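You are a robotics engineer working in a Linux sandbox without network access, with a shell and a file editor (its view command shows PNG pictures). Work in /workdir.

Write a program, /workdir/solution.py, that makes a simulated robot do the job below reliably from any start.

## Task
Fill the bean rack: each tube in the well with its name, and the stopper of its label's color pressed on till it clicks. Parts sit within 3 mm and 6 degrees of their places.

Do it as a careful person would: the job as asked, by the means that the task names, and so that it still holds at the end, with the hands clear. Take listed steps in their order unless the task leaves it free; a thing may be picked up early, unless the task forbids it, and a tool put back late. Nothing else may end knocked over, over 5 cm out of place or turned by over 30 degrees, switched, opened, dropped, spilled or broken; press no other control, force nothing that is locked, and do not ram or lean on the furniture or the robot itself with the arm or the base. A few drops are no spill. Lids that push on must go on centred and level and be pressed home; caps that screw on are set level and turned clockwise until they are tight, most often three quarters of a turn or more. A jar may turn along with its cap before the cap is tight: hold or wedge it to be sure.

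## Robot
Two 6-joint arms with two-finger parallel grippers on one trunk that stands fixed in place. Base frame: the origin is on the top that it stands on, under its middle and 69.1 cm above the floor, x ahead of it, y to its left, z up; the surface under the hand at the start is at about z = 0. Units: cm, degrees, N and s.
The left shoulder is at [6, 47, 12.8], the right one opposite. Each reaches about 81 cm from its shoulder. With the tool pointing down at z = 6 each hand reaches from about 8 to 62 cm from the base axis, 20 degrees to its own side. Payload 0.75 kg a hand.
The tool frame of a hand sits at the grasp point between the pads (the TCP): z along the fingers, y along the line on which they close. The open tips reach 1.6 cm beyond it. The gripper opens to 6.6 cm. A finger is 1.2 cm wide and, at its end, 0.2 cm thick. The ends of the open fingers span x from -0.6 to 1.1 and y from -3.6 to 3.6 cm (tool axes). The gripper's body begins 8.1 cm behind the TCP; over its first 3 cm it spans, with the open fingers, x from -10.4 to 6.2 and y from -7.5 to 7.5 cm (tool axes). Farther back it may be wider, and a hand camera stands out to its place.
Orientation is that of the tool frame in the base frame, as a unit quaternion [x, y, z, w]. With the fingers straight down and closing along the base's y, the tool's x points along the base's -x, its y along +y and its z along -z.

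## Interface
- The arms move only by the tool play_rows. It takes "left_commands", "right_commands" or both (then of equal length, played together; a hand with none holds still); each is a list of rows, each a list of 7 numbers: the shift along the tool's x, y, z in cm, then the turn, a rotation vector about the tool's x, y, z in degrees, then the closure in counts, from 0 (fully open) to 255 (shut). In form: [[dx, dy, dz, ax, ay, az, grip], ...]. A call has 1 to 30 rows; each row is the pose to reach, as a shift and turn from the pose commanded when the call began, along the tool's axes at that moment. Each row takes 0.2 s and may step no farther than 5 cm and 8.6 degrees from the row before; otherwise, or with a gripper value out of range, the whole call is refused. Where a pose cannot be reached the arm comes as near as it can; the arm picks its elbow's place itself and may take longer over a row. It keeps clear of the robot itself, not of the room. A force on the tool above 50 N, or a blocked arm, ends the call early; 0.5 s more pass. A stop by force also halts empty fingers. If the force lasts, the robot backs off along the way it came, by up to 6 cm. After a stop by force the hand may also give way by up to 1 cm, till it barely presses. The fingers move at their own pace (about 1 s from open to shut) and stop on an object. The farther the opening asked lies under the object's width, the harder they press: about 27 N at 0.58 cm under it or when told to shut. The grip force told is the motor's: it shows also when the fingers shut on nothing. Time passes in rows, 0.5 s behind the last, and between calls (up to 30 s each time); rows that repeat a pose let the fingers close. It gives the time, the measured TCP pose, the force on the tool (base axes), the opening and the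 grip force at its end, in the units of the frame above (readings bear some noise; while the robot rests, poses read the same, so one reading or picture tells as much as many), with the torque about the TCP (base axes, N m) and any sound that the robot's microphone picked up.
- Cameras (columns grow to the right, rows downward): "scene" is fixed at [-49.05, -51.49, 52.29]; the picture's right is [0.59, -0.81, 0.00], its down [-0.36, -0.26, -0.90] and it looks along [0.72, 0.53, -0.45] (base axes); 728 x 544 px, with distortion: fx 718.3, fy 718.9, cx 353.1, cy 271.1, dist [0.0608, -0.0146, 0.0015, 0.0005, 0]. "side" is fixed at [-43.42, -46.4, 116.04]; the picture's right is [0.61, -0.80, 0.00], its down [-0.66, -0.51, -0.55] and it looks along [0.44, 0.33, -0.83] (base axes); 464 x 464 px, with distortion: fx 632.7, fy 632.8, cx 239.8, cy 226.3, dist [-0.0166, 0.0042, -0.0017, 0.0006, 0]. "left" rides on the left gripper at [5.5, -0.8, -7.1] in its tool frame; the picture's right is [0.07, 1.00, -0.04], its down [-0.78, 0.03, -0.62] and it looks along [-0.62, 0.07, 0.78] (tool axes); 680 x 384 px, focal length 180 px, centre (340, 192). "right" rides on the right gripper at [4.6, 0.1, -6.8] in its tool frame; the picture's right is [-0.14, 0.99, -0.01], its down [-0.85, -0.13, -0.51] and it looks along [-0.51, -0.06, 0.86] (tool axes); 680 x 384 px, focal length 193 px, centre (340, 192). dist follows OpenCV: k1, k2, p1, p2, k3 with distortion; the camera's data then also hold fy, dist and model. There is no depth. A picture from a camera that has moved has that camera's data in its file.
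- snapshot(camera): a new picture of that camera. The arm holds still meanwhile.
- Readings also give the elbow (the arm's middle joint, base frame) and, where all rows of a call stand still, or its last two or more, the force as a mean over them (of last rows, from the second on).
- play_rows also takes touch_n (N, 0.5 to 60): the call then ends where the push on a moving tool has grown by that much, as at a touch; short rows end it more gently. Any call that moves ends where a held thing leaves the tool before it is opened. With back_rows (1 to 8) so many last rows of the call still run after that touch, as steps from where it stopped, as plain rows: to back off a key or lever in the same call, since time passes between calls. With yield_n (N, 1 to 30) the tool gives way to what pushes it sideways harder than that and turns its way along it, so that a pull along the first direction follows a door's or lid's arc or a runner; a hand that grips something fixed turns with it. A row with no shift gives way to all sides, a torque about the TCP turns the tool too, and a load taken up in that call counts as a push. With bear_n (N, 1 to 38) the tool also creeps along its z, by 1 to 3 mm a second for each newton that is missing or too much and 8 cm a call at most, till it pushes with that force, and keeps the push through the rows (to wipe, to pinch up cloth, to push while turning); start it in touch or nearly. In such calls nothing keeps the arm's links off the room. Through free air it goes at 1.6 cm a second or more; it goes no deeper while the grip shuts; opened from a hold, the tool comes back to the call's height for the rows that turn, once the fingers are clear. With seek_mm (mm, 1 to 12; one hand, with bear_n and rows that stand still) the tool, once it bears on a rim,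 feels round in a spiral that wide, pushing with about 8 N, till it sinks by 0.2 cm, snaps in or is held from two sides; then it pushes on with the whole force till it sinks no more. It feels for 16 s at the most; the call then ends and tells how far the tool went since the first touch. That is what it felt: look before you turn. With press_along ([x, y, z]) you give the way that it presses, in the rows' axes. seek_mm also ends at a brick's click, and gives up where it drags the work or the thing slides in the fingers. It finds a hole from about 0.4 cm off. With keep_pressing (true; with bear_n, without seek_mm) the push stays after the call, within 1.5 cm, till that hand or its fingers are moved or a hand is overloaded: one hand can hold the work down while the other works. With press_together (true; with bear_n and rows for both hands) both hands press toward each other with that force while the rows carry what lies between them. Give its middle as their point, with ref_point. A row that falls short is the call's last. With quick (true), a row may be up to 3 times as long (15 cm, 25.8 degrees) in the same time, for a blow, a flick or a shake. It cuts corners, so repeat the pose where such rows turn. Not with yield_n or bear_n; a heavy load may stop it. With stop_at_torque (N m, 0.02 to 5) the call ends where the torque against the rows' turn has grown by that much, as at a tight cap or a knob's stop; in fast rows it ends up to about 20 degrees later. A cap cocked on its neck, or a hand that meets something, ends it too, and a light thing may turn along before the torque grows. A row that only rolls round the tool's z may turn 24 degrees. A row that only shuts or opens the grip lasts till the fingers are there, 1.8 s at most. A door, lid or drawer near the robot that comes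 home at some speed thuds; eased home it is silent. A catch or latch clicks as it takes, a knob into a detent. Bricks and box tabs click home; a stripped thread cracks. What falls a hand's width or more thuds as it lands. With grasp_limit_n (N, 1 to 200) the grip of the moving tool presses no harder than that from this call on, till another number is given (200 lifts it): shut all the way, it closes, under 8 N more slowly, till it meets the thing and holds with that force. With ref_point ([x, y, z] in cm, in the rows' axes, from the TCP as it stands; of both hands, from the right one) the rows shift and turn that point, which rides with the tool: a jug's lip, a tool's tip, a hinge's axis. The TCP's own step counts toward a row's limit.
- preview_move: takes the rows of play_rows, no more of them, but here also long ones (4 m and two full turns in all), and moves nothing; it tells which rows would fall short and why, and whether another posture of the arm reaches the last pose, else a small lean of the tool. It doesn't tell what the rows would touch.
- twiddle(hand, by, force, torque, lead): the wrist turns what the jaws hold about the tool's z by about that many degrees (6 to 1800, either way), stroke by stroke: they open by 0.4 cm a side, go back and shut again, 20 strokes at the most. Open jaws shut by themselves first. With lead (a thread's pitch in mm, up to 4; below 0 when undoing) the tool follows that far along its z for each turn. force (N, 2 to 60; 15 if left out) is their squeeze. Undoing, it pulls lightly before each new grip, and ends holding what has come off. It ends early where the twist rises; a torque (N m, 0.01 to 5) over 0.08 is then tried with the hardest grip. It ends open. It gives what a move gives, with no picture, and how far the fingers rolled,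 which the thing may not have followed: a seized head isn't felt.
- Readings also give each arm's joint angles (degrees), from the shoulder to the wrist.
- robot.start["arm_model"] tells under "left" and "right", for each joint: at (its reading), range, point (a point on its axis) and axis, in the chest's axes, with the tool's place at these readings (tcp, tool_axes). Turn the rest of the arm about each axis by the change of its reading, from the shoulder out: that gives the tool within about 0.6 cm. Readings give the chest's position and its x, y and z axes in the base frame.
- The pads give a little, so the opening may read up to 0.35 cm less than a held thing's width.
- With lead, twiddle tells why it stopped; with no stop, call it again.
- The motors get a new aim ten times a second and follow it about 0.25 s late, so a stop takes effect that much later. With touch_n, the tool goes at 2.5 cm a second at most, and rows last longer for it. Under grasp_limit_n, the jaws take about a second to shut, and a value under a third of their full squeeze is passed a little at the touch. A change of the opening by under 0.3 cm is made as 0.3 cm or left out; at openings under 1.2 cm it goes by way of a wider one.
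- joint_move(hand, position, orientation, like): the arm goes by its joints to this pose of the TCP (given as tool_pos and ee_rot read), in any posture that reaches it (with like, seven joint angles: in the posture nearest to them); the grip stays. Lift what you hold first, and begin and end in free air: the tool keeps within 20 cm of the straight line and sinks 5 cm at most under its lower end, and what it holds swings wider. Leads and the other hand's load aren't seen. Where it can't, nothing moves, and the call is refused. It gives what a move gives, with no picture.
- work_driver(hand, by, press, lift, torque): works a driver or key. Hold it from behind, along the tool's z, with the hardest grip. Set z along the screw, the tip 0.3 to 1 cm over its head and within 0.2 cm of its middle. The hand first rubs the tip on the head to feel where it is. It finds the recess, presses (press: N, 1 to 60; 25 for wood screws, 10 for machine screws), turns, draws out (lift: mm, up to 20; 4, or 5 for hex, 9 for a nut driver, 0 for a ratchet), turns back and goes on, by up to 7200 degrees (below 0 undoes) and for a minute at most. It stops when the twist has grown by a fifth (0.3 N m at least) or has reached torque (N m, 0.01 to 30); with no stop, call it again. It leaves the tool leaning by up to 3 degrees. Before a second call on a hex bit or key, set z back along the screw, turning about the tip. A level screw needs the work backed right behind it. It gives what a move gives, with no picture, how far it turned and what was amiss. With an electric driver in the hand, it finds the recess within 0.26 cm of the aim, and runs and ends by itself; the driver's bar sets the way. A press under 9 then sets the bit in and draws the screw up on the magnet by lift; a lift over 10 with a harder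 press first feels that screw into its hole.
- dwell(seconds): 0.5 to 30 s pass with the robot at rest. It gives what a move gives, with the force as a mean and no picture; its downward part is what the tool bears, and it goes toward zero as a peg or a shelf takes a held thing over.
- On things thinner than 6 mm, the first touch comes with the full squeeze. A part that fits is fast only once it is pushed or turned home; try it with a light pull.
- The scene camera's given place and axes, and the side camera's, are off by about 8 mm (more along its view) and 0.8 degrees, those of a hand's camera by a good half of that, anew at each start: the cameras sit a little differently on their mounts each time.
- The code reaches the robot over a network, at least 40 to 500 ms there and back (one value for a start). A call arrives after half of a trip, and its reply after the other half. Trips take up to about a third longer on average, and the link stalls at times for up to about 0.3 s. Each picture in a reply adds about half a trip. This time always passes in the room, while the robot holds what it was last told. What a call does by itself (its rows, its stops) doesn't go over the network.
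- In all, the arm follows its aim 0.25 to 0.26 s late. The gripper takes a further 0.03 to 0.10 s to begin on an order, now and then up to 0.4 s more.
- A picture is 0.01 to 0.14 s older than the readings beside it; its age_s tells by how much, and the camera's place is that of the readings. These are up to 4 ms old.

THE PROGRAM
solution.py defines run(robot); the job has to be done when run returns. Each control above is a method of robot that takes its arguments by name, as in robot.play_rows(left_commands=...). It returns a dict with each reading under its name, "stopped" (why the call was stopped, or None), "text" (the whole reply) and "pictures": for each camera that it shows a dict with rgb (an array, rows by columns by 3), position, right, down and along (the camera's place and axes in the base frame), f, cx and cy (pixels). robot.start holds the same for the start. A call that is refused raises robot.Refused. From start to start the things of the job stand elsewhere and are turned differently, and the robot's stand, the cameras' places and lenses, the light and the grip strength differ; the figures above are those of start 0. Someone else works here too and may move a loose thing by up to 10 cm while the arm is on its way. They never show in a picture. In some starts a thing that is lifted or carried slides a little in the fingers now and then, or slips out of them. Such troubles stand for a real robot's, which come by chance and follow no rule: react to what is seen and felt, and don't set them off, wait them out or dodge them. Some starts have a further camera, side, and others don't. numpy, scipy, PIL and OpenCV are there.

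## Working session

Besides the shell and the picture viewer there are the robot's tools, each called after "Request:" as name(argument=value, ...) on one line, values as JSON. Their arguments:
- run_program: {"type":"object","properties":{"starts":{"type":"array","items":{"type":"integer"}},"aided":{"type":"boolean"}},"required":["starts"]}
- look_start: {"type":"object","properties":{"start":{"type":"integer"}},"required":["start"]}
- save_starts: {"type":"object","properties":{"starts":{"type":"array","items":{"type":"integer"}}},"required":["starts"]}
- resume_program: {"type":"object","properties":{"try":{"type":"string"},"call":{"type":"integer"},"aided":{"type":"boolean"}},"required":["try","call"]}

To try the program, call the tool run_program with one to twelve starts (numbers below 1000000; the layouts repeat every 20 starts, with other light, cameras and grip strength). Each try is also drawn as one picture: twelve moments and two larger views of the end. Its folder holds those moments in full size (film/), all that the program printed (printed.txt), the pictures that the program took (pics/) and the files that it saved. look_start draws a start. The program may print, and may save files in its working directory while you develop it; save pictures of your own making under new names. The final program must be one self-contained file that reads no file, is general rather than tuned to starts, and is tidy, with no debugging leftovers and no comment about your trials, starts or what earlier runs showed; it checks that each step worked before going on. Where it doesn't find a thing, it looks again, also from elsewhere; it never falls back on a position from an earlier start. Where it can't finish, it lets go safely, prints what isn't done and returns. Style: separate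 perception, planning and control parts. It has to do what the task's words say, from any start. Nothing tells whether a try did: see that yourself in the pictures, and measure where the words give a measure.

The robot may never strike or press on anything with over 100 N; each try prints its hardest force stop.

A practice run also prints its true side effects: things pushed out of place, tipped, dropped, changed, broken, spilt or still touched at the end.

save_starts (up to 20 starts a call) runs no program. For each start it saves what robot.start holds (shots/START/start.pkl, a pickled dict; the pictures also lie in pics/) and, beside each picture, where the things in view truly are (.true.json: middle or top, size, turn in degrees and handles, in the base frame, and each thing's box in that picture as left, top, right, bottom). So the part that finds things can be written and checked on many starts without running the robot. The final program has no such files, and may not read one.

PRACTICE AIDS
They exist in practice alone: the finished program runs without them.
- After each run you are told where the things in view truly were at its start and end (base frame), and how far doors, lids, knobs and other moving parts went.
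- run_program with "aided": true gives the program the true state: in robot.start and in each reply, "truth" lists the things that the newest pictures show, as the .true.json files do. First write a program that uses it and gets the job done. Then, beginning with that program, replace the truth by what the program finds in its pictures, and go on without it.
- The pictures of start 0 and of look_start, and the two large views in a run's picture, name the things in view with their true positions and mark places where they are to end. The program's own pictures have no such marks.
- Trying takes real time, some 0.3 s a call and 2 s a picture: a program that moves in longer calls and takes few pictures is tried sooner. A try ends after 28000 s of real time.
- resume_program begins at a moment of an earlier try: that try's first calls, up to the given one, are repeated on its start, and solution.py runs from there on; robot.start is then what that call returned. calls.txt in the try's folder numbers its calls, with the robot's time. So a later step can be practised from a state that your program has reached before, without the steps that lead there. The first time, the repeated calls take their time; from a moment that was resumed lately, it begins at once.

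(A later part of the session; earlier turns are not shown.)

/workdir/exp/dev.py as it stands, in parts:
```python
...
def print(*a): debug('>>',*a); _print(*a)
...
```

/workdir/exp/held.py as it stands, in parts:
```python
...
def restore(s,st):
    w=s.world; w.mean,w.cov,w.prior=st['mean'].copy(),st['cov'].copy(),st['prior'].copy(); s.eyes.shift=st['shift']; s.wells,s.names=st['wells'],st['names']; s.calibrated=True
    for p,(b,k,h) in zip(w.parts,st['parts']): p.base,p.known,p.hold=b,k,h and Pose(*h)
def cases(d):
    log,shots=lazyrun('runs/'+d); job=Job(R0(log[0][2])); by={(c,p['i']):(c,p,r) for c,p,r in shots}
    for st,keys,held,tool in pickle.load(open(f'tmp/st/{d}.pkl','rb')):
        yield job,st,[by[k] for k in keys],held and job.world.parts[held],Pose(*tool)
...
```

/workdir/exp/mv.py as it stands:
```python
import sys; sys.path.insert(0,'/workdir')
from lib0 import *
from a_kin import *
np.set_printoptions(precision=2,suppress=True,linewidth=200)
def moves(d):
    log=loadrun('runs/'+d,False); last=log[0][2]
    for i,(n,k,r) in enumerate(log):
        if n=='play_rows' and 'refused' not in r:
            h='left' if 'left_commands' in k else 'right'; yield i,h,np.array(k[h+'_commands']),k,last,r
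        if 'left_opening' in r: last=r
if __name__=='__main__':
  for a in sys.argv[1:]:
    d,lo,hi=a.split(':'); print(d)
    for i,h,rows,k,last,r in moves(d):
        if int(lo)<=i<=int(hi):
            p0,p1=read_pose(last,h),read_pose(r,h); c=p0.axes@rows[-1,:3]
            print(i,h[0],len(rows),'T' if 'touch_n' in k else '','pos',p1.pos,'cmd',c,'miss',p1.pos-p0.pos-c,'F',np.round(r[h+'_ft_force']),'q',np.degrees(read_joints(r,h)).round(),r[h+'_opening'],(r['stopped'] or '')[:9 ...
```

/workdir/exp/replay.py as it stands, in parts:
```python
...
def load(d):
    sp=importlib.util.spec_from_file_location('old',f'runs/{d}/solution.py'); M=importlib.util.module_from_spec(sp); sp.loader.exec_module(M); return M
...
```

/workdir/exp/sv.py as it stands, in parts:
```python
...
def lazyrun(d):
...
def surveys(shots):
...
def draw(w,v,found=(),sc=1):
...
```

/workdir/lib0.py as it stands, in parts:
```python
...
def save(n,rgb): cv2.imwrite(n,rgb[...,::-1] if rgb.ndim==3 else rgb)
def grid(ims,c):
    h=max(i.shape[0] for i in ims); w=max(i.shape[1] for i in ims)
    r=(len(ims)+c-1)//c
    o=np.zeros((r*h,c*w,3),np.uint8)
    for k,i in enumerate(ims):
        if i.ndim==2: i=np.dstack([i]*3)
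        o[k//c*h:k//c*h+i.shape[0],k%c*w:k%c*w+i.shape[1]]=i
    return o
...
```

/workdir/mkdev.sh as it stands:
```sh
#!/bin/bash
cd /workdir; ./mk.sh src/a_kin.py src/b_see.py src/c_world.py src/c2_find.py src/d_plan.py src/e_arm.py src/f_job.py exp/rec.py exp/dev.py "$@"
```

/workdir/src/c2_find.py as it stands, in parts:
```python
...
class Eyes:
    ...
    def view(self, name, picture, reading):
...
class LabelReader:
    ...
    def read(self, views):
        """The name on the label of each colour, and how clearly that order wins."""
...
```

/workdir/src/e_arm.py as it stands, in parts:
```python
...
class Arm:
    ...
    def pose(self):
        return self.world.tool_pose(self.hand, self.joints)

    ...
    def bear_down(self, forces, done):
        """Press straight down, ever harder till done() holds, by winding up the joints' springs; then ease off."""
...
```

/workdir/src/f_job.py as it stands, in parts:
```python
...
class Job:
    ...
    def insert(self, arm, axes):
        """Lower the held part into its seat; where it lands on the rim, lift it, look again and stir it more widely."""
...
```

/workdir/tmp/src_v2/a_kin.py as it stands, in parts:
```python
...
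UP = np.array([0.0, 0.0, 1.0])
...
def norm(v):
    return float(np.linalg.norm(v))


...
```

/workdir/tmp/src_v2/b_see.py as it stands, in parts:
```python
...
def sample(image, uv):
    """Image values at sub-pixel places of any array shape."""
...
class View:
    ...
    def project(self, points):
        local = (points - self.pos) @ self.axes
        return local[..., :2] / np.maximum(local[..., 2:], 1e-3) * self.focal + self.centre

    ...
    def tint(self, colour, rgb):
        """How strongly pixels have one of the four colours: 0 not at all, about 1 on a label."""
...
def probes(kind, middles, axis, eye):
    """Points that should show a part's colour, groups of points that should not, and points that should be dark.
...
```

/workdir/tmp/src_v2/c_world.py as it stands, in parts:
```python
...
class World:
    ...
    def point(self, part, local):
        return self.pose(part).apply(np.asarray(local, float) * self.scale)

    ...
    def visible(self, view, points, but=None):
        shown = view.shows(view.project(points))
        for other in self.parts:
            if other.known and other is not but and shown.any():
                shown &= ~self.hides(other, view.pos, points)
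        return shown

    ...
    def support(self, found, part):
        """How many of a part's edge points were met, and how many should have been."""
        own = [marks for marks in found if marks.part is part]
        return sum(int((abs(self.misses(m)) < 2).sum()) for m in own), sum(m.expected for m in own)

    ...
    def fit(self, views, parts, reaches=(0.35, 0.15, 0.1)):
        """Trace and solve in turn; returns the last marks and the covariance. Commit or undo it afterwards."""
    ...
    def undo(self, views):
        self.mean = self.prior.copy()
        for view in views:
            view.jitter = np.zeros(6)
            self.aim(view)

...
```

```bash
cd /workdir && export OPENBLAS_NUM_THREADS=1; python - <<'E'
import pickle,numpy as np
log=pickle.load(open('runs/011_start18/log.pkl','rb'))
print(log[292][2]['text'][:200], '...', [l for l in log[292][2]['text'].split('\n') if 'snap' in l], list(log[292][2].keys()))
for i in (295,296,len(log)-1):
    for t in log[i][2].get('truth') or []:
        if t['name'] in('red stopper','kenya bean tube','green stopper'): print(i,{k:v for k,v in t.items() if k!='box'})
E
python exp/mv.py 011_start18:287:294 011_start22:268:277 011_start22:347:354 | cut -c1-170; grep -B3 -A1 "snap" runs/011_start22/debug.txt | cut -c1-100
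```

```text
t: 481.2
left_tool_pos: [27.34, 42.43, 31.88]
left_ee_rot: [0.152, 0.988, 0.039, 0.002]
left_ft_force: [4.1, -2.7, 2.6]
left_mean force: [3.59, -3.22, 2.24]
left_torque: [0.02, -0.12, 0.12]
left_openi ... ['heard: snap'] ['stopped', 'text', 't', 'left_tool_pos', 'left_ee_rot', 'left_ft_force', 'left_mean force', 'left_torque', 'left_opening', 'left_grip_force', 'left_joint angles', 'left_elbow', 'right_tool_pos', 'right_ee_rot', 'right_ft_force', 'right_mean force', 'right_torque', 'right_opening', 'right_grip_force', 'right_joint angles', 'right_elbow', "right joints allow a turn about the tool's z of", 'chest position', 'chest axes', 'heard', 'truth', 'pictures']
295 {'name': 'kenya bean tube', 'centre': [33.4, -17.3, 4.8], 'size': [3.7, 3.7, 8.7], 'yaw': 65.0, 'tilt': 0, 'foot_top_z': [0.5, 9.1]}
295 {'name': 'green stopper', 'centre': [33.7, -11.0, 9.5], 'size': [4.1, 4.1, 2.4], 'yaw': -138.0, 'tilt': 0, 'foot_top_z': [8.4, 10.7]}
295 {'name': 'red stopper', 'centre': [33.3, -17.3, 9.7], 'size': [4.1, 4.1, 2.4], 'yaw': -57.0, 'tilt': 0, 'foot_top_z': [8.5, 10.8]}
296 {'name': 'kenya bean tube', 'centre': [33.4, -17.3, 4.8], 'size': [3.7, 3.7, 8.7], 'yaw': 65.0, 'tilt': 0, 'foot_top_z': [0.5, 9.1]}
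296 {'name': 'green stopper', 'centre': [33.7, -11.0, 9.5], 'size': [4.1, 4.1, 2.4], 'yaw': -138.0, 'tilt': 0, 'foot_top_z': [8.4, 10.7]}
296 {'name': 'red stopper', 'centre': [33.3, -17.3, 9.7], 'size': [4.1, 4.1, 2.4], 'yaw': -57.0, 'tilt': 0, 'foot_top_z': [8.5, 10.8]}
325 {'name': 'kenya bean tube', 'centre': [33.4, -17.3, 4.8], 'size': [3.7, 3.7, 8.7], 'yaw': 65.0, 'tilt': 0, 'foot_top_z': [0.5, 9.1]}
325 {'name': 'green stopper', 'centre': [33.7, -11.0, 9.5], 'size': [4.1, 4.1, 2.4], 'yaw': -138.0, 'tilt': 0, 'foot_top_z': [8.4, 10.7]}
325 {'name': 'red stopper', 'centre': [33.3, -17.3, 9.7], 'size': [4.1, 4.1, 2.4], 'yaw': -57.0, 'tilt': 0, 'foot_top_z': [8.5, 10.8]}
011_start18
287 r 5  pos [ 33.39 -16.29  10.8 ] cmd [ 0.01  0.   -0.39] miss [0.07 0.1  0.34] F [2. 1. 9.] q [ 49.  13.  96.  -2.  70. -44.] 3.91  
288 r 4  pos [ 33.41 -16.32  10.77] cmd [-0.19 -0.2  -0.71] miss [0.21 0.17 0.68] F [ 2.  2. 14.] q [ 49.  13.  97.  -2.  70. -44.] 3.91  
289 r 4  pos [ 33.37 -16.35  10.76] cmd [-0.2  -0.18 -0.71] miss [0.16 0.15 0.7 ] F [-0. -2. 19.] q [ 49.  13.  97.  -2.  69. -44.] 3.91  
290 r 4  pos [ 33.34 -16.35  10.74] cmd [-0.17 -0.16 -0.7 ] miss [0.14 0.16 0.68] F [-2. -1. 26.] q [ 49.  13.  97.  -2.  69. -44.] 3.91  
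291 r 5  pos [ 33.35 -16.37  10.78] cmd [0.45 0.58 2.31] miss [-0.44 -0.6  -2.27] F [-1. -2.  6.] q [ 49.  13.  97.  -2.  70. -44.] 3.91  
292 r 2  pos [ 33.21 -16.39  10.51] cmd [0. 0. 0.] miss [-0.14 -0.02 -0.27] F [2. 2. 4.] q [ 49.  13.  97.  -2.  69. -44.] 5.21  snap
293 r 6  pos [ 33.14 -16.47  14.77] cmd [0.02 0.12 5.42] miss [-0.09 -0.2  -1.16] F [ 1.  0. -4.] q [ 49.  11.  92.  -2.  78. -44.] 5.21  
294 r 2  pos [ 33.22 -16.38  14.97] cmd [0. 0. 0.] miss [0.08 0.09 0.2 ] F [ 4.  4. -3.] q [ 49.  11.  92.  -2.  77. -44.] 6.6  
011_start22
268 r 2  pos [29.   -4.94 10.31] cmd [ 0.02  0.14 -0.01] miss [ 0.03 -0.06 -0.05] F [-3. -7.  1.] q [ 63.  29.  72.  -5.  83. -30.] 3.88  
269 r 29  pos [29.08 -4.66  9.62] cmd [-0.01 -0.04 -0.78] miss [0.09 0.32 0.09] F [2. 2. 4.] q [ 63.  30.  73.  -5.  81. -30.] 3.88  
270 r 5  pos [29.05 -4.73  9.61] cmd [ 0.01  0.01 -0.31] miss [-0.04 -0.08  0.3 ] F [-0. -0.  4.] q [ 63.  29.  73.  -5.  80. -30.] 3.88  
271 r 4  pos [29.06 -4.81  9.56] cmd [-0.14 -0.22 -0.88] miss [0.15 0.14 0.83] F [-3. -4. 11.] q [ 63.  30.  73.  -5.  81. -30.] 3.88  
272 r 4  pos [29.07 -4.8   9.55] cmd [-0.14 -0.16 -0.88] miss [0.15 0.17 0.87] F [-1. -4. 18.] q [ 63.  30.  73.  -5.  81. -30.] 3.88  
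273 r 4  pos [29.07 -4.8   9.55] cmd [-0.15 -0.17 -0.88] miss [0.15 0.17 0.88] F [-2. -8. 23.] q [ 63.  30.  73.  -5.  81. -30.] 3.88  
274 r 5  pos [29.04 -4.81  9.55] cmd [0.44 0.32 2.63] miss [-0.47 -0.33 -2.63] F [-1. -4.  4.] q [ 63.  30.  73.  -5.  81. -30.] 3.88  
275 r 2  pos [29.02 -4.86  9.51] cmd [0. 0. 0.] miss [-0.02 -0.05 -0.04] F [-1. -3.  1.] q [ 63.  30.  73.  -5.  81. -30.] 5.18  snap
276 r 6  pos [28.93 -4.95 13.84] cmd [-0.06  0.2   5.9 ] miss [-0.03 -0.29 -1.57] F [-0. -1. -8.] q [ 63.  28.  67.  -5.  89. -30.] 5.18  
277 r 2  pos [28.91 -4.95 13.89] cmd [0. 0. 0.] miss [-0.02  0.    0.05] F [ 2.  2. -4.] q [ 63.  28.  67.  -5.  89. -30.] 6.58  
011_start22
347 r 29  pos [ 29.14 -10.95   9.51] cmd [ 0.02 -0.04 -1.07] miss [ 0.09  0.09 -0.05] F [0. 1. 4.] q [ 60.  19.  90.  -5.  74. -30.] 3.88  
348 r 5  pos [ 29.16 -10.9    9.5 ] cmd [ 0.01  0.01 -0.35] miss [0.01 0.04 0.34] F [ 2.  3. 11.] q [ 60.  19.  90.  -5.  74. -29.] 3.88  
349 r 4  pos [ 29.14 -10.91   9.49] cmd [-0.16 -0.22 -0.73] miss [0.14 0.21 0.72] F [ 3.  3. 17.] q [ 60.  19.  90.  -5.  74. -29.] 3.88  
350 r 4  pos [ 29.09 -10.92   9.49] cmd [-0.14 -0.21 -0.73] miss [0.09 0.2  0.73] F [-0. -0. 18.] q [ 60.  19.  90.  -5.  74. -30.] 3.88  
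351 r 4  pos [ 29.1  -10.91   9.49] cmd [-0.1  -0.2  -0.73] miss [0.11 0.21 0.73] F [ 0. -2. 26.] q [ 60.  19.  90.  -5.  74. -30.] 3.88  
352 r 5  pos [ 29.11 -10.87   9.48] cmd [0.4  0.51 2.41] miss [-0.39 -0.47 -2.42] F [3. 4. 7.] q [ 60.  19.  90.  -5.  74. -30.] 3.88  
353 r 2  pos [ 29.04 -10.97   9.41] cmd [0. 0. 0.] miss [-0.07 -0.1  -0.07] F [1. 2. 2.] q [ 60.  19.  90.  -5.  74. -30.] 5.18  snap
354 r 6  pos [ 29.05 -11.12  13.74] cmd [0.06 0.16 5.64] miss [-0.05 -0.31 -1.31] F [ 1. -1. -6.] q [ 60.  17.  85.  -5.  82. -30.] 5.18  
   look 175 stopper 32/32 [ 0.21  0.47 -0.11] tilt 0|0 
   press 8 [ 0.   -0.01 -0.04] [ 0.35 -1.61 14.42]
   press 15 [ 0.   -0.01 -0.05] [-0.16 -0.11 20.69]
   ! snap None
   press 21 [ 0.01 -0.01 -0.16] [ 1.09 -3.54 28.  ]
--
   press 6 [ 0.01 -0.08 -0.06] [-2.39 -6.07 10.14]
   press 12 [ 0.02 -0.07 -0.06] [-0.94 -3.99 17.36]
   press 18 [ 0.02 -0.07 -0.06] [-2.63 -7.04 23.21]
   ! snap None
   look 279 stopper 31/32 [ 0.3   0.5  -0.06] tilt 0|0 
--
   look 313 stopper 32/32 [ 0.2   0.47 -0.05] tilt 0|0 
   press 8 [ 0.02 -0.01 -0.02] [ 0.14 -1.23 16.24]
   press 15 [ 0.03  0.   -0.03] [ 0.52 -1.51 22.7 ]
   ! snap None
   press 21 [-0.01  0.02 -0.16] [ 1.25 -1.88 29.39]
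--
   press 6 [-0.02 -0.01 -0.01] [ 1.98  2.56 15.95]
   press 12 [-0.07 -0.02 -0.01] [ 0.53  0.19 19.89]
   press 18 [-0.06 -0.01 -0.  ] [-0.81 -1.73 26.19]
   ! snap None
   look 357 stopper 28/32 [ 0.4   0.44 -0.01] tilt 0|0 
```

```bash
cd /workdir && export OPENBLAS_NUM_THREADS=1; python - <<'E'
import sys; sys.path.insert(0,'/workdir/exp')
from sv import *
ims=[]
log,shots=lazyrun('runs/011_start21')
for c,p,r in shots:
    if p['i']==235: ims.append(p['rgb'][:,130:550])
sv=surveys(shots)[-2]; print([(s[0],s[1]['i']) for s in sv])
ims+= [sv[0][1]['rgb'][80:464,200:620], sv[-3][1]['rgb'][:,130:550]]
log,shots=lazyrun('runs/011_start12')
sv=surveys(shots)[1]; print([(s[0],s[1]['i']) for s in sv])
ims+= [sv[0][1]['rgb'][80:464,200:620], sv[-3][1]['rgb'][:,130:550], sv[-2][1]['rgb'][:,130:550]]
save('tmp/g.png',grid(ims,3))
E
```

```text
[('scene', 451), ('side', 452), ('left', 426), ('left', 428), ('left', 430), ('left', 432), ('left', 434), ('left', 436), ('right', 439), ('right', 441), ('right', 443), ('right', 445), ('right', 447), ('right', 449)]
[('scene', 317), ('side', 318), ('right', 292), ('right', 294), ('right', 296), ('right', 298), ('right', 300), ('right', 302), ('left', 305), ('left', 307), ('left', 309), ('left', 311), ('left', 313), ('left', 315)]
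```

View /workdir/tmp/g.png

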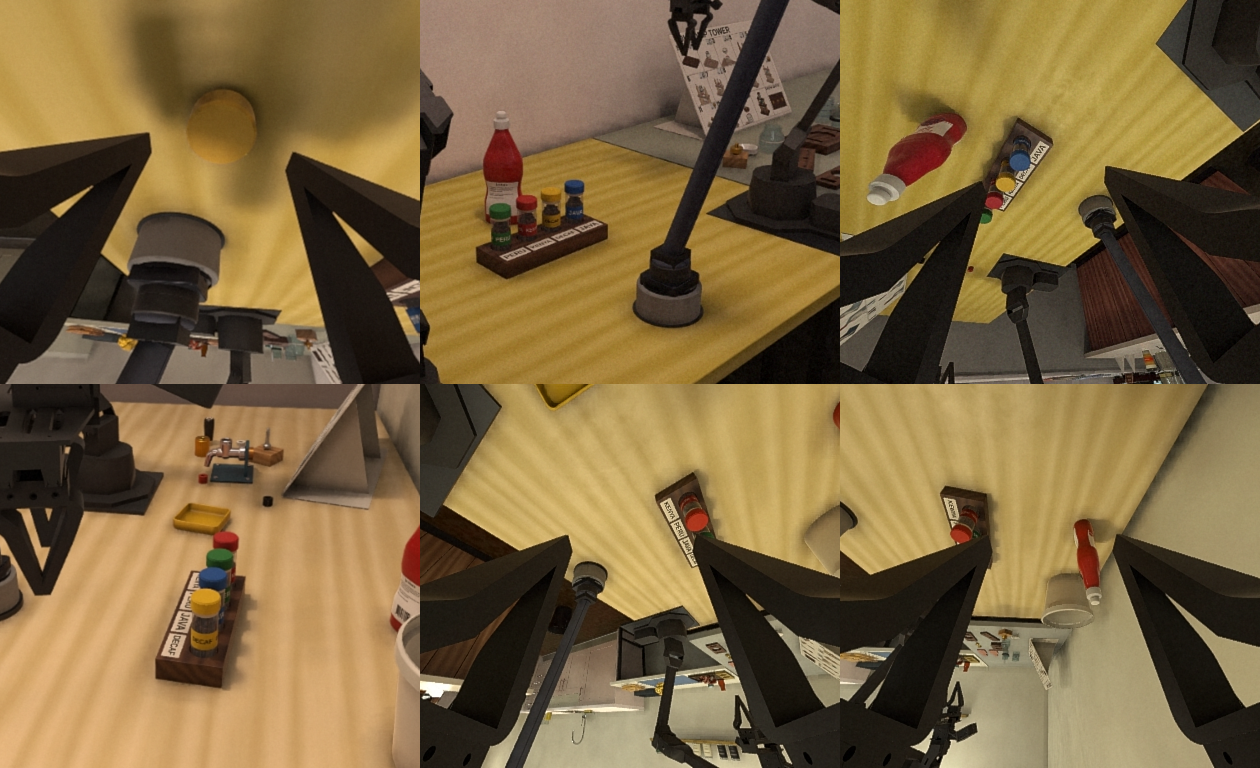

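```bash
cd /workdir && export OPENBLAS_NUM_THREADS=1; (timeout 570 python exp/replay.py 011_start{21,2,8,10,16} > tmp/r1.txt 2>&1 &  timeout 570 python exp/replay.py 011_start{17,18,19,22,29,33} > tmp/r2.txt 2>&1; wait); grep -h "^01" tmp/r1.txt tmp/r2.txt | cut -c1-150
```

```text
011_start21 67 480 481
011_start2 58 295 296
011_start8 62 332 333
011_start10 62 344 345
011_start16 74 401 402
011_start17 64 350 351
011_start18 66 325 326
011_start19 60 324 325
011_start22 62 414 415
011_start29 62 332 333
011_start33 56 282 283
```

```bash
cd /workdir && export OPENBLAS_NUM_THREADS=1; cat > tmp/col.py <<'E'
import sys; sys.path.insert(0,'/workdir/exp')
from held import *
import os
D=[]
for f in sorted(os.listdir('tmp/st')):
    d=f[:-4]
    for k,(job,st,sh,part,tool) in enumerate(cases(d)):
        if k%2: continue
        s=job.sight; w=s.world; restore(s,st)
        for shot in sh:
            v=s.eyes.view(*shot)
            for p in (w.stoppers['yellow'],w.tubes['yellow']):
                if p.hold or not p.known: continue
                m=w.point(p,[p.middle*UP]); g,c,b=probes(p.kind,m,w.pose(p).axes[:,2],v.pos); pts=g[0][0]
                px=b[0]*v.focal[0]/max((m[0]-v.pos)@v.axes[:,2],1)
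                if px>14 and w.visible(v,pts,but=p).all():
                    D.append((d,v.name,p.kind,v.table,np.median(sample(v.rgb,v.project(pts)),axis=0)))
pickle.dump(D,open('tmp/col.pkl','wb'))
E
timeout 570 python tmp/col.py; python - <<'E'
import pickle,numpy as np,collections
np.set_printoptions(precision=2,suppress=True)
D=pickle.load(open('/workdir/tmp/col.pkl','rb'))
def wr(c): l=np.log(np.array(c)+6.); return np.stack([l[...,0]-l[...,1],l[...,1]-l[...,2]],-1)
G=collections.defaultdict(lambda:collections.defaultdict(list))
for d,n,k,t,c in D: G[d,n]['t'].append(wr(t)); G[d,n][k].append(wr(c))
R=sorted(G.items(),key=lambda kv:-np.median(kv[1]['t'],axis=0)[1])
for k,g in R[:14]+R[14::5]:
    print(k[0][3:],k[1],'table',np.median(g['t'],axis=0),*[f"{x} {np.median(g[x],axis=0)} lo {np.percentile(g[x],15,axis=0)}" for x in('stopper','tube') if g[x]])
E
```

```text
_start21 scene table [0.25 0.82] stopper [0.37 1.49] lo [0.36 1.45]
_start21 right table [0.16 0.77] stopper [0.28 1.21] lo [0.26 1.15] tube [0.33 0.99] lo [0.33 0.99]
_start33 left table [0.21 0.72] stopper [0.29 1.64] lo [0.28 1.61]
_start21 left table [0.21 0.67] stopper [0.3  0.89] lo [0.3  0.88] tube [0.16 0.15] lo [0.16 0.15]
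_start15 right table [0.17 0.63] stopper [0.19 1.57] lo [0.18 1.44] tube [0.24 1.64] lo [0.23 1.5 ]
_start33 scene table [0.22 0.61] stopper [0.32 1.39] lo [0.32 1.37] tube [0.37 1.57] lo [0.35 1.5 ]
_start16 scene table [0.28 0.6 ] stopper [0.29 1.38] lo [0.28 1.34] tube [0.33 1.39] lo [0.33 1.37]
_start33 right table [0.14 0.57] stopper [0.21 1.19] lo [0.2  1.16] tube [0.26 1.25] lo [0.24 1.22]
_start7 right table [0.17 0.57] stopper [0.18 1.66] lo [0.18 1.66] tube [0.24 1.75] lo [0.21 1.75]
_start22 scene table [0.1  0.56] tube [0.25 1.82] lo [0.25 1.78]
_start7 left table [0.27 0.56] stopper [0.29 1.69] lo [0.28 1.67] tube [0.36 1.94] lo [0.31 1.62]
_start2 right table [0.1  0.55] stopper [0.26 1.22] lo [0.26 1.22]
_start22 right table [0.12 0.54] stopper [0.18 1.22] lo [0.15 0.75]
_start2 right table [0.1  0.54] stopper [0.31 1.31] lo [0.31 1.31] tube [0.35 1.24] lo [0.35 1.24]
_start16 left table [0.31 0.54] stopper [0.33 1.36] lo [0.33 1.36] tube [0.32 0.98] lo [0.32 0.98]
_start8 left table [0.23 0.49] stopper [0.35 1.59] lo [0.35 1.57]
_start22 left table [0.18 0.47] stopper [0.25 1.58] lo [0.24 1.55]
_start5 left table [0.22 0.42] stopper [0.36 1.84] lo [0.35 1.64] tube [0.41 1.81] lo [0.39 1.64]
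_start11 left table [0.33 0.4 ] stopper [0.38 1.99] lo [0.37 1.77] tube [0.41 1.61] lo [0.41 1.61]
_start18 right table [0.2  0.38] stopper [0.31 1.79] lo [0.29 1.47] tube [0.34 1.89] lo [0.33 1.73]
_start10 right table [0.19 0.36] stopper [0.3  1.44] lo [0.29 1.35]
_start17 scene table [0.3  0.32] stopper [0.4 1.1] lo [0.39 1.08] tube [0.45 1.19] lo [0.44 1.16]
_start1 scene table [0.3  0.31] stopper [0.31 1.57] lo [0.31 1.54] tube [0.33 1.59] lo [0.32 1.51]
_start1 right table [0.28 0.25] stopper [0.33 1.19] lo [0.33 1.19] tube [0.35 0.83] lo [0.35 0.83]
_start14 scene table [0.23 0.18] stopper [0.28 1.66] lo [0.27 1.64] tube [0.3  1.48] lo [0.29 1.43]
```

```bash
cd /workdir && export OPENBLAS_NUM_THREADS=1; cat > tmp/y.py <<'E'
import sys; sys.path.insert(0,'/workdir/exp')
from held import *
ims=[]
def new(v,rgb):
    l=np.log(rgb+6.); t=np.log(v.table+6.); dw=l[...,0]-l[...,1]-t[0]+t[1]; dr=l[...,1]-l[...,2]-t[1]+t[2]; return dw,dr
for d,ks in (('011_start21',(235,366,423)),):
  for job,st,sh,part,tool in cases(d):
    for shot in sh:
      if shot[1]['i'] in ks:
        restore(job.sight,st); v=job.sight.eyes.view(*shot); w=job.world; p=w.stoppers['yellow']; u=v.project(w.point(p,UP)).astype(int)
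        crop=lambda a:cv2.resize(a[max(u[1]-75,0):max(u[1]-75,0)+150,u[0]-75:u[0]+75],None,fx=1.6,fy=1.6)
        g=lambda a:np.repeat(np.clip(a*255,0,255).astype(np.uint8)[...,None],3,-1)
        dw,dr=new(v,v.rgb); print(v.table); ims+=[crop(x) for x in (v.sharp,g(dw*3+.3),g(dr*.7+.3),g(v.tint('yellow',v.rgb)/1.5))]
save('tmp/g.png',grid(ims,4))
E
python tmp/y.py
```

```text
[200.08 161.91  81.9 ]
[183.31 145.11  69.93]
[155.87 120.19  49.63]
```

View /workdir/tmp/g.png

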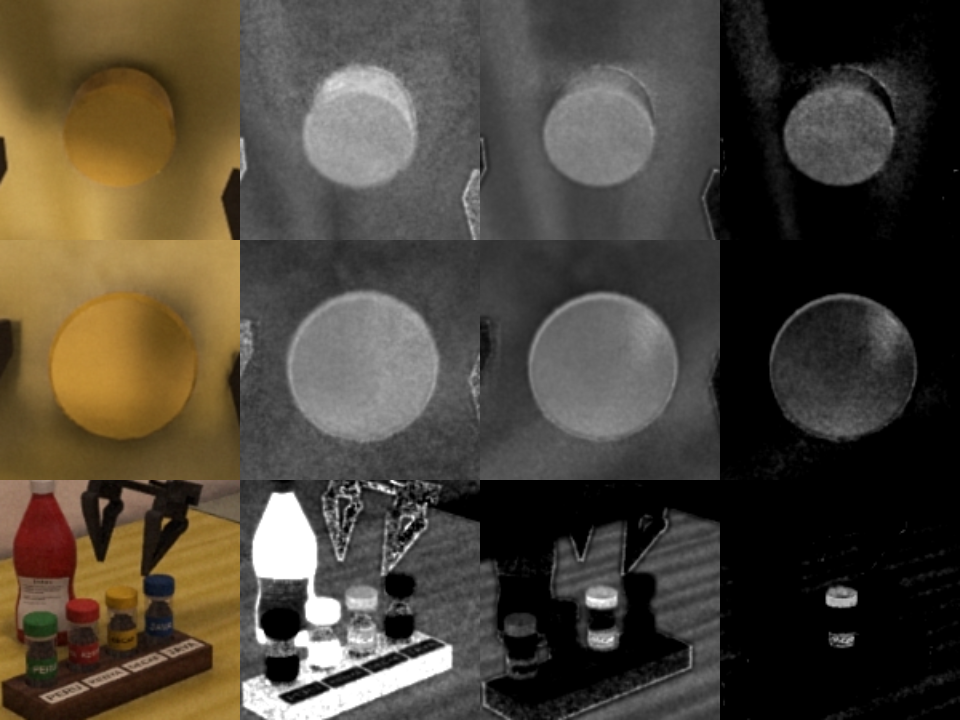

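```bash
cd /workdir && cat > exp/ed.py <<'E'
class F:
    def __init__(s,p): s.p='/workdir/src/'+p+'.py'; s.s=open(s.p).read()
    def sub(s,a,b):
        assert s.s.count(a)==1,(s.s.count(a),a); s.s=s.s.replace(a,b); open(s.p,'w').write(s.s); return s
    def between(s,a,b,new):
        i=s.s.index(a); j=s.s.index(b,i) if b else len(s.s); s.s=s.s[:i]+new+s.s[j:]; open(s.p,'w').write(s.s); return s
E
cat > exp/sup.py <<'E'
import sys; sys.path.insert(0,'/workdir/exp')
from held import *
for d in sys.argv[1:]:
    R=collections.defaultdict(list)
    for k,(job,st,sh,part,tool) in enumerate(cases(d)):
        s=job.sight; w=s.world; restore(s,st); v=s.eyes.view(*sh[0])
        for p in w.parts[1:]:
            if p.colour=='yellow' and p.known and not p.hold and norm(w.pose(p).pos-tool.pos)<16:
                f,_=w.fit([v],[p]); m,e=w.support([x for x in f if x.sort=='paint'],p); w.undo([v])
                if e>12: R[p.kind].append(m/e)
    print(d[3:],*[f'{k} n{len(x)} mean {np.mean(x):.2f} low {np.sort(x)[:3]}' for k,x in sorted(R.items())])
E
export OPENBLAS_NUM_THREADS=1; python exp/sup.py 011_start{21,33,22,16,2} 010_start15; python - <<'E'
import sys; sys.path.insert(0,'exp'); from ed import F
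f=F('b_see')
f.sub('''class View:
''','''def hues(rgb):
    """How warm and how rich colours are: the log ratios of red to green and of green to blue."""
    logs = np.log(rgb + 6.0)
    return logs[..., 0] - logs[..., 1], logs[..., 1] - logs[..., 2]


class View:
''')
f.sub('''        def strength(values):
            logs = np.log(values + 6.0)
            warm, rich = logs[..., 0] - logs[..., 1], logs[..., 1] - logs[..., 2]
''','''        table_warm, table_rich = hues(self.table)

        def strength(warm, rich):
''')
f.sub('''                return (np.minimum(rich, 1.5) - abs(warm - 0.25) - 0.4) / 0.45
''','''                warmer = (0.15 - abs(warm - table_warm - 0.15)) * np.clip(1 + (rich - table_rich) / 0.15, 0, 1)
                on_yellow_table = np.interp(table_rich, [0.4, 0.65], [0, 3.5]) * np.maximum(warmer, -0.03)
                return (np.minimum(rich, 1.5) - abs(warm - 0.25) - 0.4 + on_yellow_table) / 0.45
''')
f.sub("strength(rgb) - max(0.0, strength(self.table) + 0.1)","strength(*hues(rgb)) - max(0.0, strength(table_warm, table_rich) + 0.1)")
F('f_job').sub("arm.bear_down((6, 12, 18), lambda","arm.bear_down((6, 12, 18, 24, 29, 34, 38), lambda")
E
./mkdev.sh;  python exp/sup.py 011_start{21,33,22,16,2} 010_start15
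```

```text
_start21 stopper n13 mean 0.37 low [0. 0. 0.] tube n8 mean 0.24 low [0. 0. 0.]
_start33 stopper n8 mean 0.94 low [0.77 0.91 0.94] tube n6 mean 0.65 low [0.48 0.5  0.68]
_start22 stopper n10 mean 0.76 low [0.   0.   0.88] tube n10 mean 0.58 low [0.31 0.39 0.5 ]
_start16 stopper n10 mean 0.97 low [0.91 0.92 0.94] tube n5 mean 0.69 low [0.5  0.5  0.64]
_start2 stopper n6 mean 0.80 low [0.   0.91 0.92] tube n9 mean 0.59 low [0.   0.57 0.57]
_start15 stopper n6 mean 0.81 low [0.   0.84 1.  ] tube n5 mean 0.91 low [0.86 0.86 0.89]
2168 solution.py
_start21 stopper n13 mean 0.71 low [0.   0.34 0.41] tube n8 mean 0.55 low [0.   0.46 0.5 ]
_start33 stopper n8 mean 0.92 low [0.77 0.81 0.91] tube n6 mean 0.69 low [0.54 0.61 0.67]
_start22 stopper n10 mean 0.76 low [0.   0.   0.91] tube n10 mean 0.63 low [0.36 0.56 0.57]
_start16 stopper n10 mean 0.97 low [0.92 0.94 0.94] tube n5 mean 0.65 low [0.36 0.5  0.57]
_start2 stopper n6 mean 0.81 low [0.   0.91 0.96] tube n9 mean 0.64 low [0.31 0.57 0.57]
_start15 stopper n6 mean 0.78 low [0.   0.78 0.94] tube n5 mean 0.91 low [0.86 0.89 0.89]
```

```bash
cd /workdir && export OPENBLAS_NUM_THREADS=1; cat > tmp/y2.py <<'E'
import sys; sys.path.insert(0,'/workdir/exp')
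from held import *
ims=[]
for d in sys.argv[1:]:
    for k,(job,st,sh,part,tool) in enumerate(cases(d)):
        if part: continue
        s=job.sight; w=s.world; restore(s,st); v=s.eyes.view(*sh[0]); p=w.stoppers['yellow']
        if p.known and norm(w.pose(p).pos-tool.pos)<16:
            f,_=w.fit([v],[p]); m,e=w.support(f,p)
            if e>12 and m/e<.7:
                im=np.pad(draw(w,v,f,3),((150,150),(150,150),(0,0))); u=(v.project(w.point(p,UP))*3).astype(int); im=im[u[1]:u[1]+300,u[0]:u[0]+300].copy()
                cv2.putText(im,f'{d[9:]}:{sh[0][1]["i"]} {m}/{e}',(4,16),0,.5,(255,255,255)); ims.append(im); print(np.array(hues(v.table)))
            w.undo([v])
save('tmp/g.png',grid(ims,4))
E
python tmp/y2.py 011_start{21,22,2} 010_start15
```

```text
[0.2  0.65]
[0.2  0.65]
[0.21 0.65]
[0.2  0.61]
[0.13 0.53]
```

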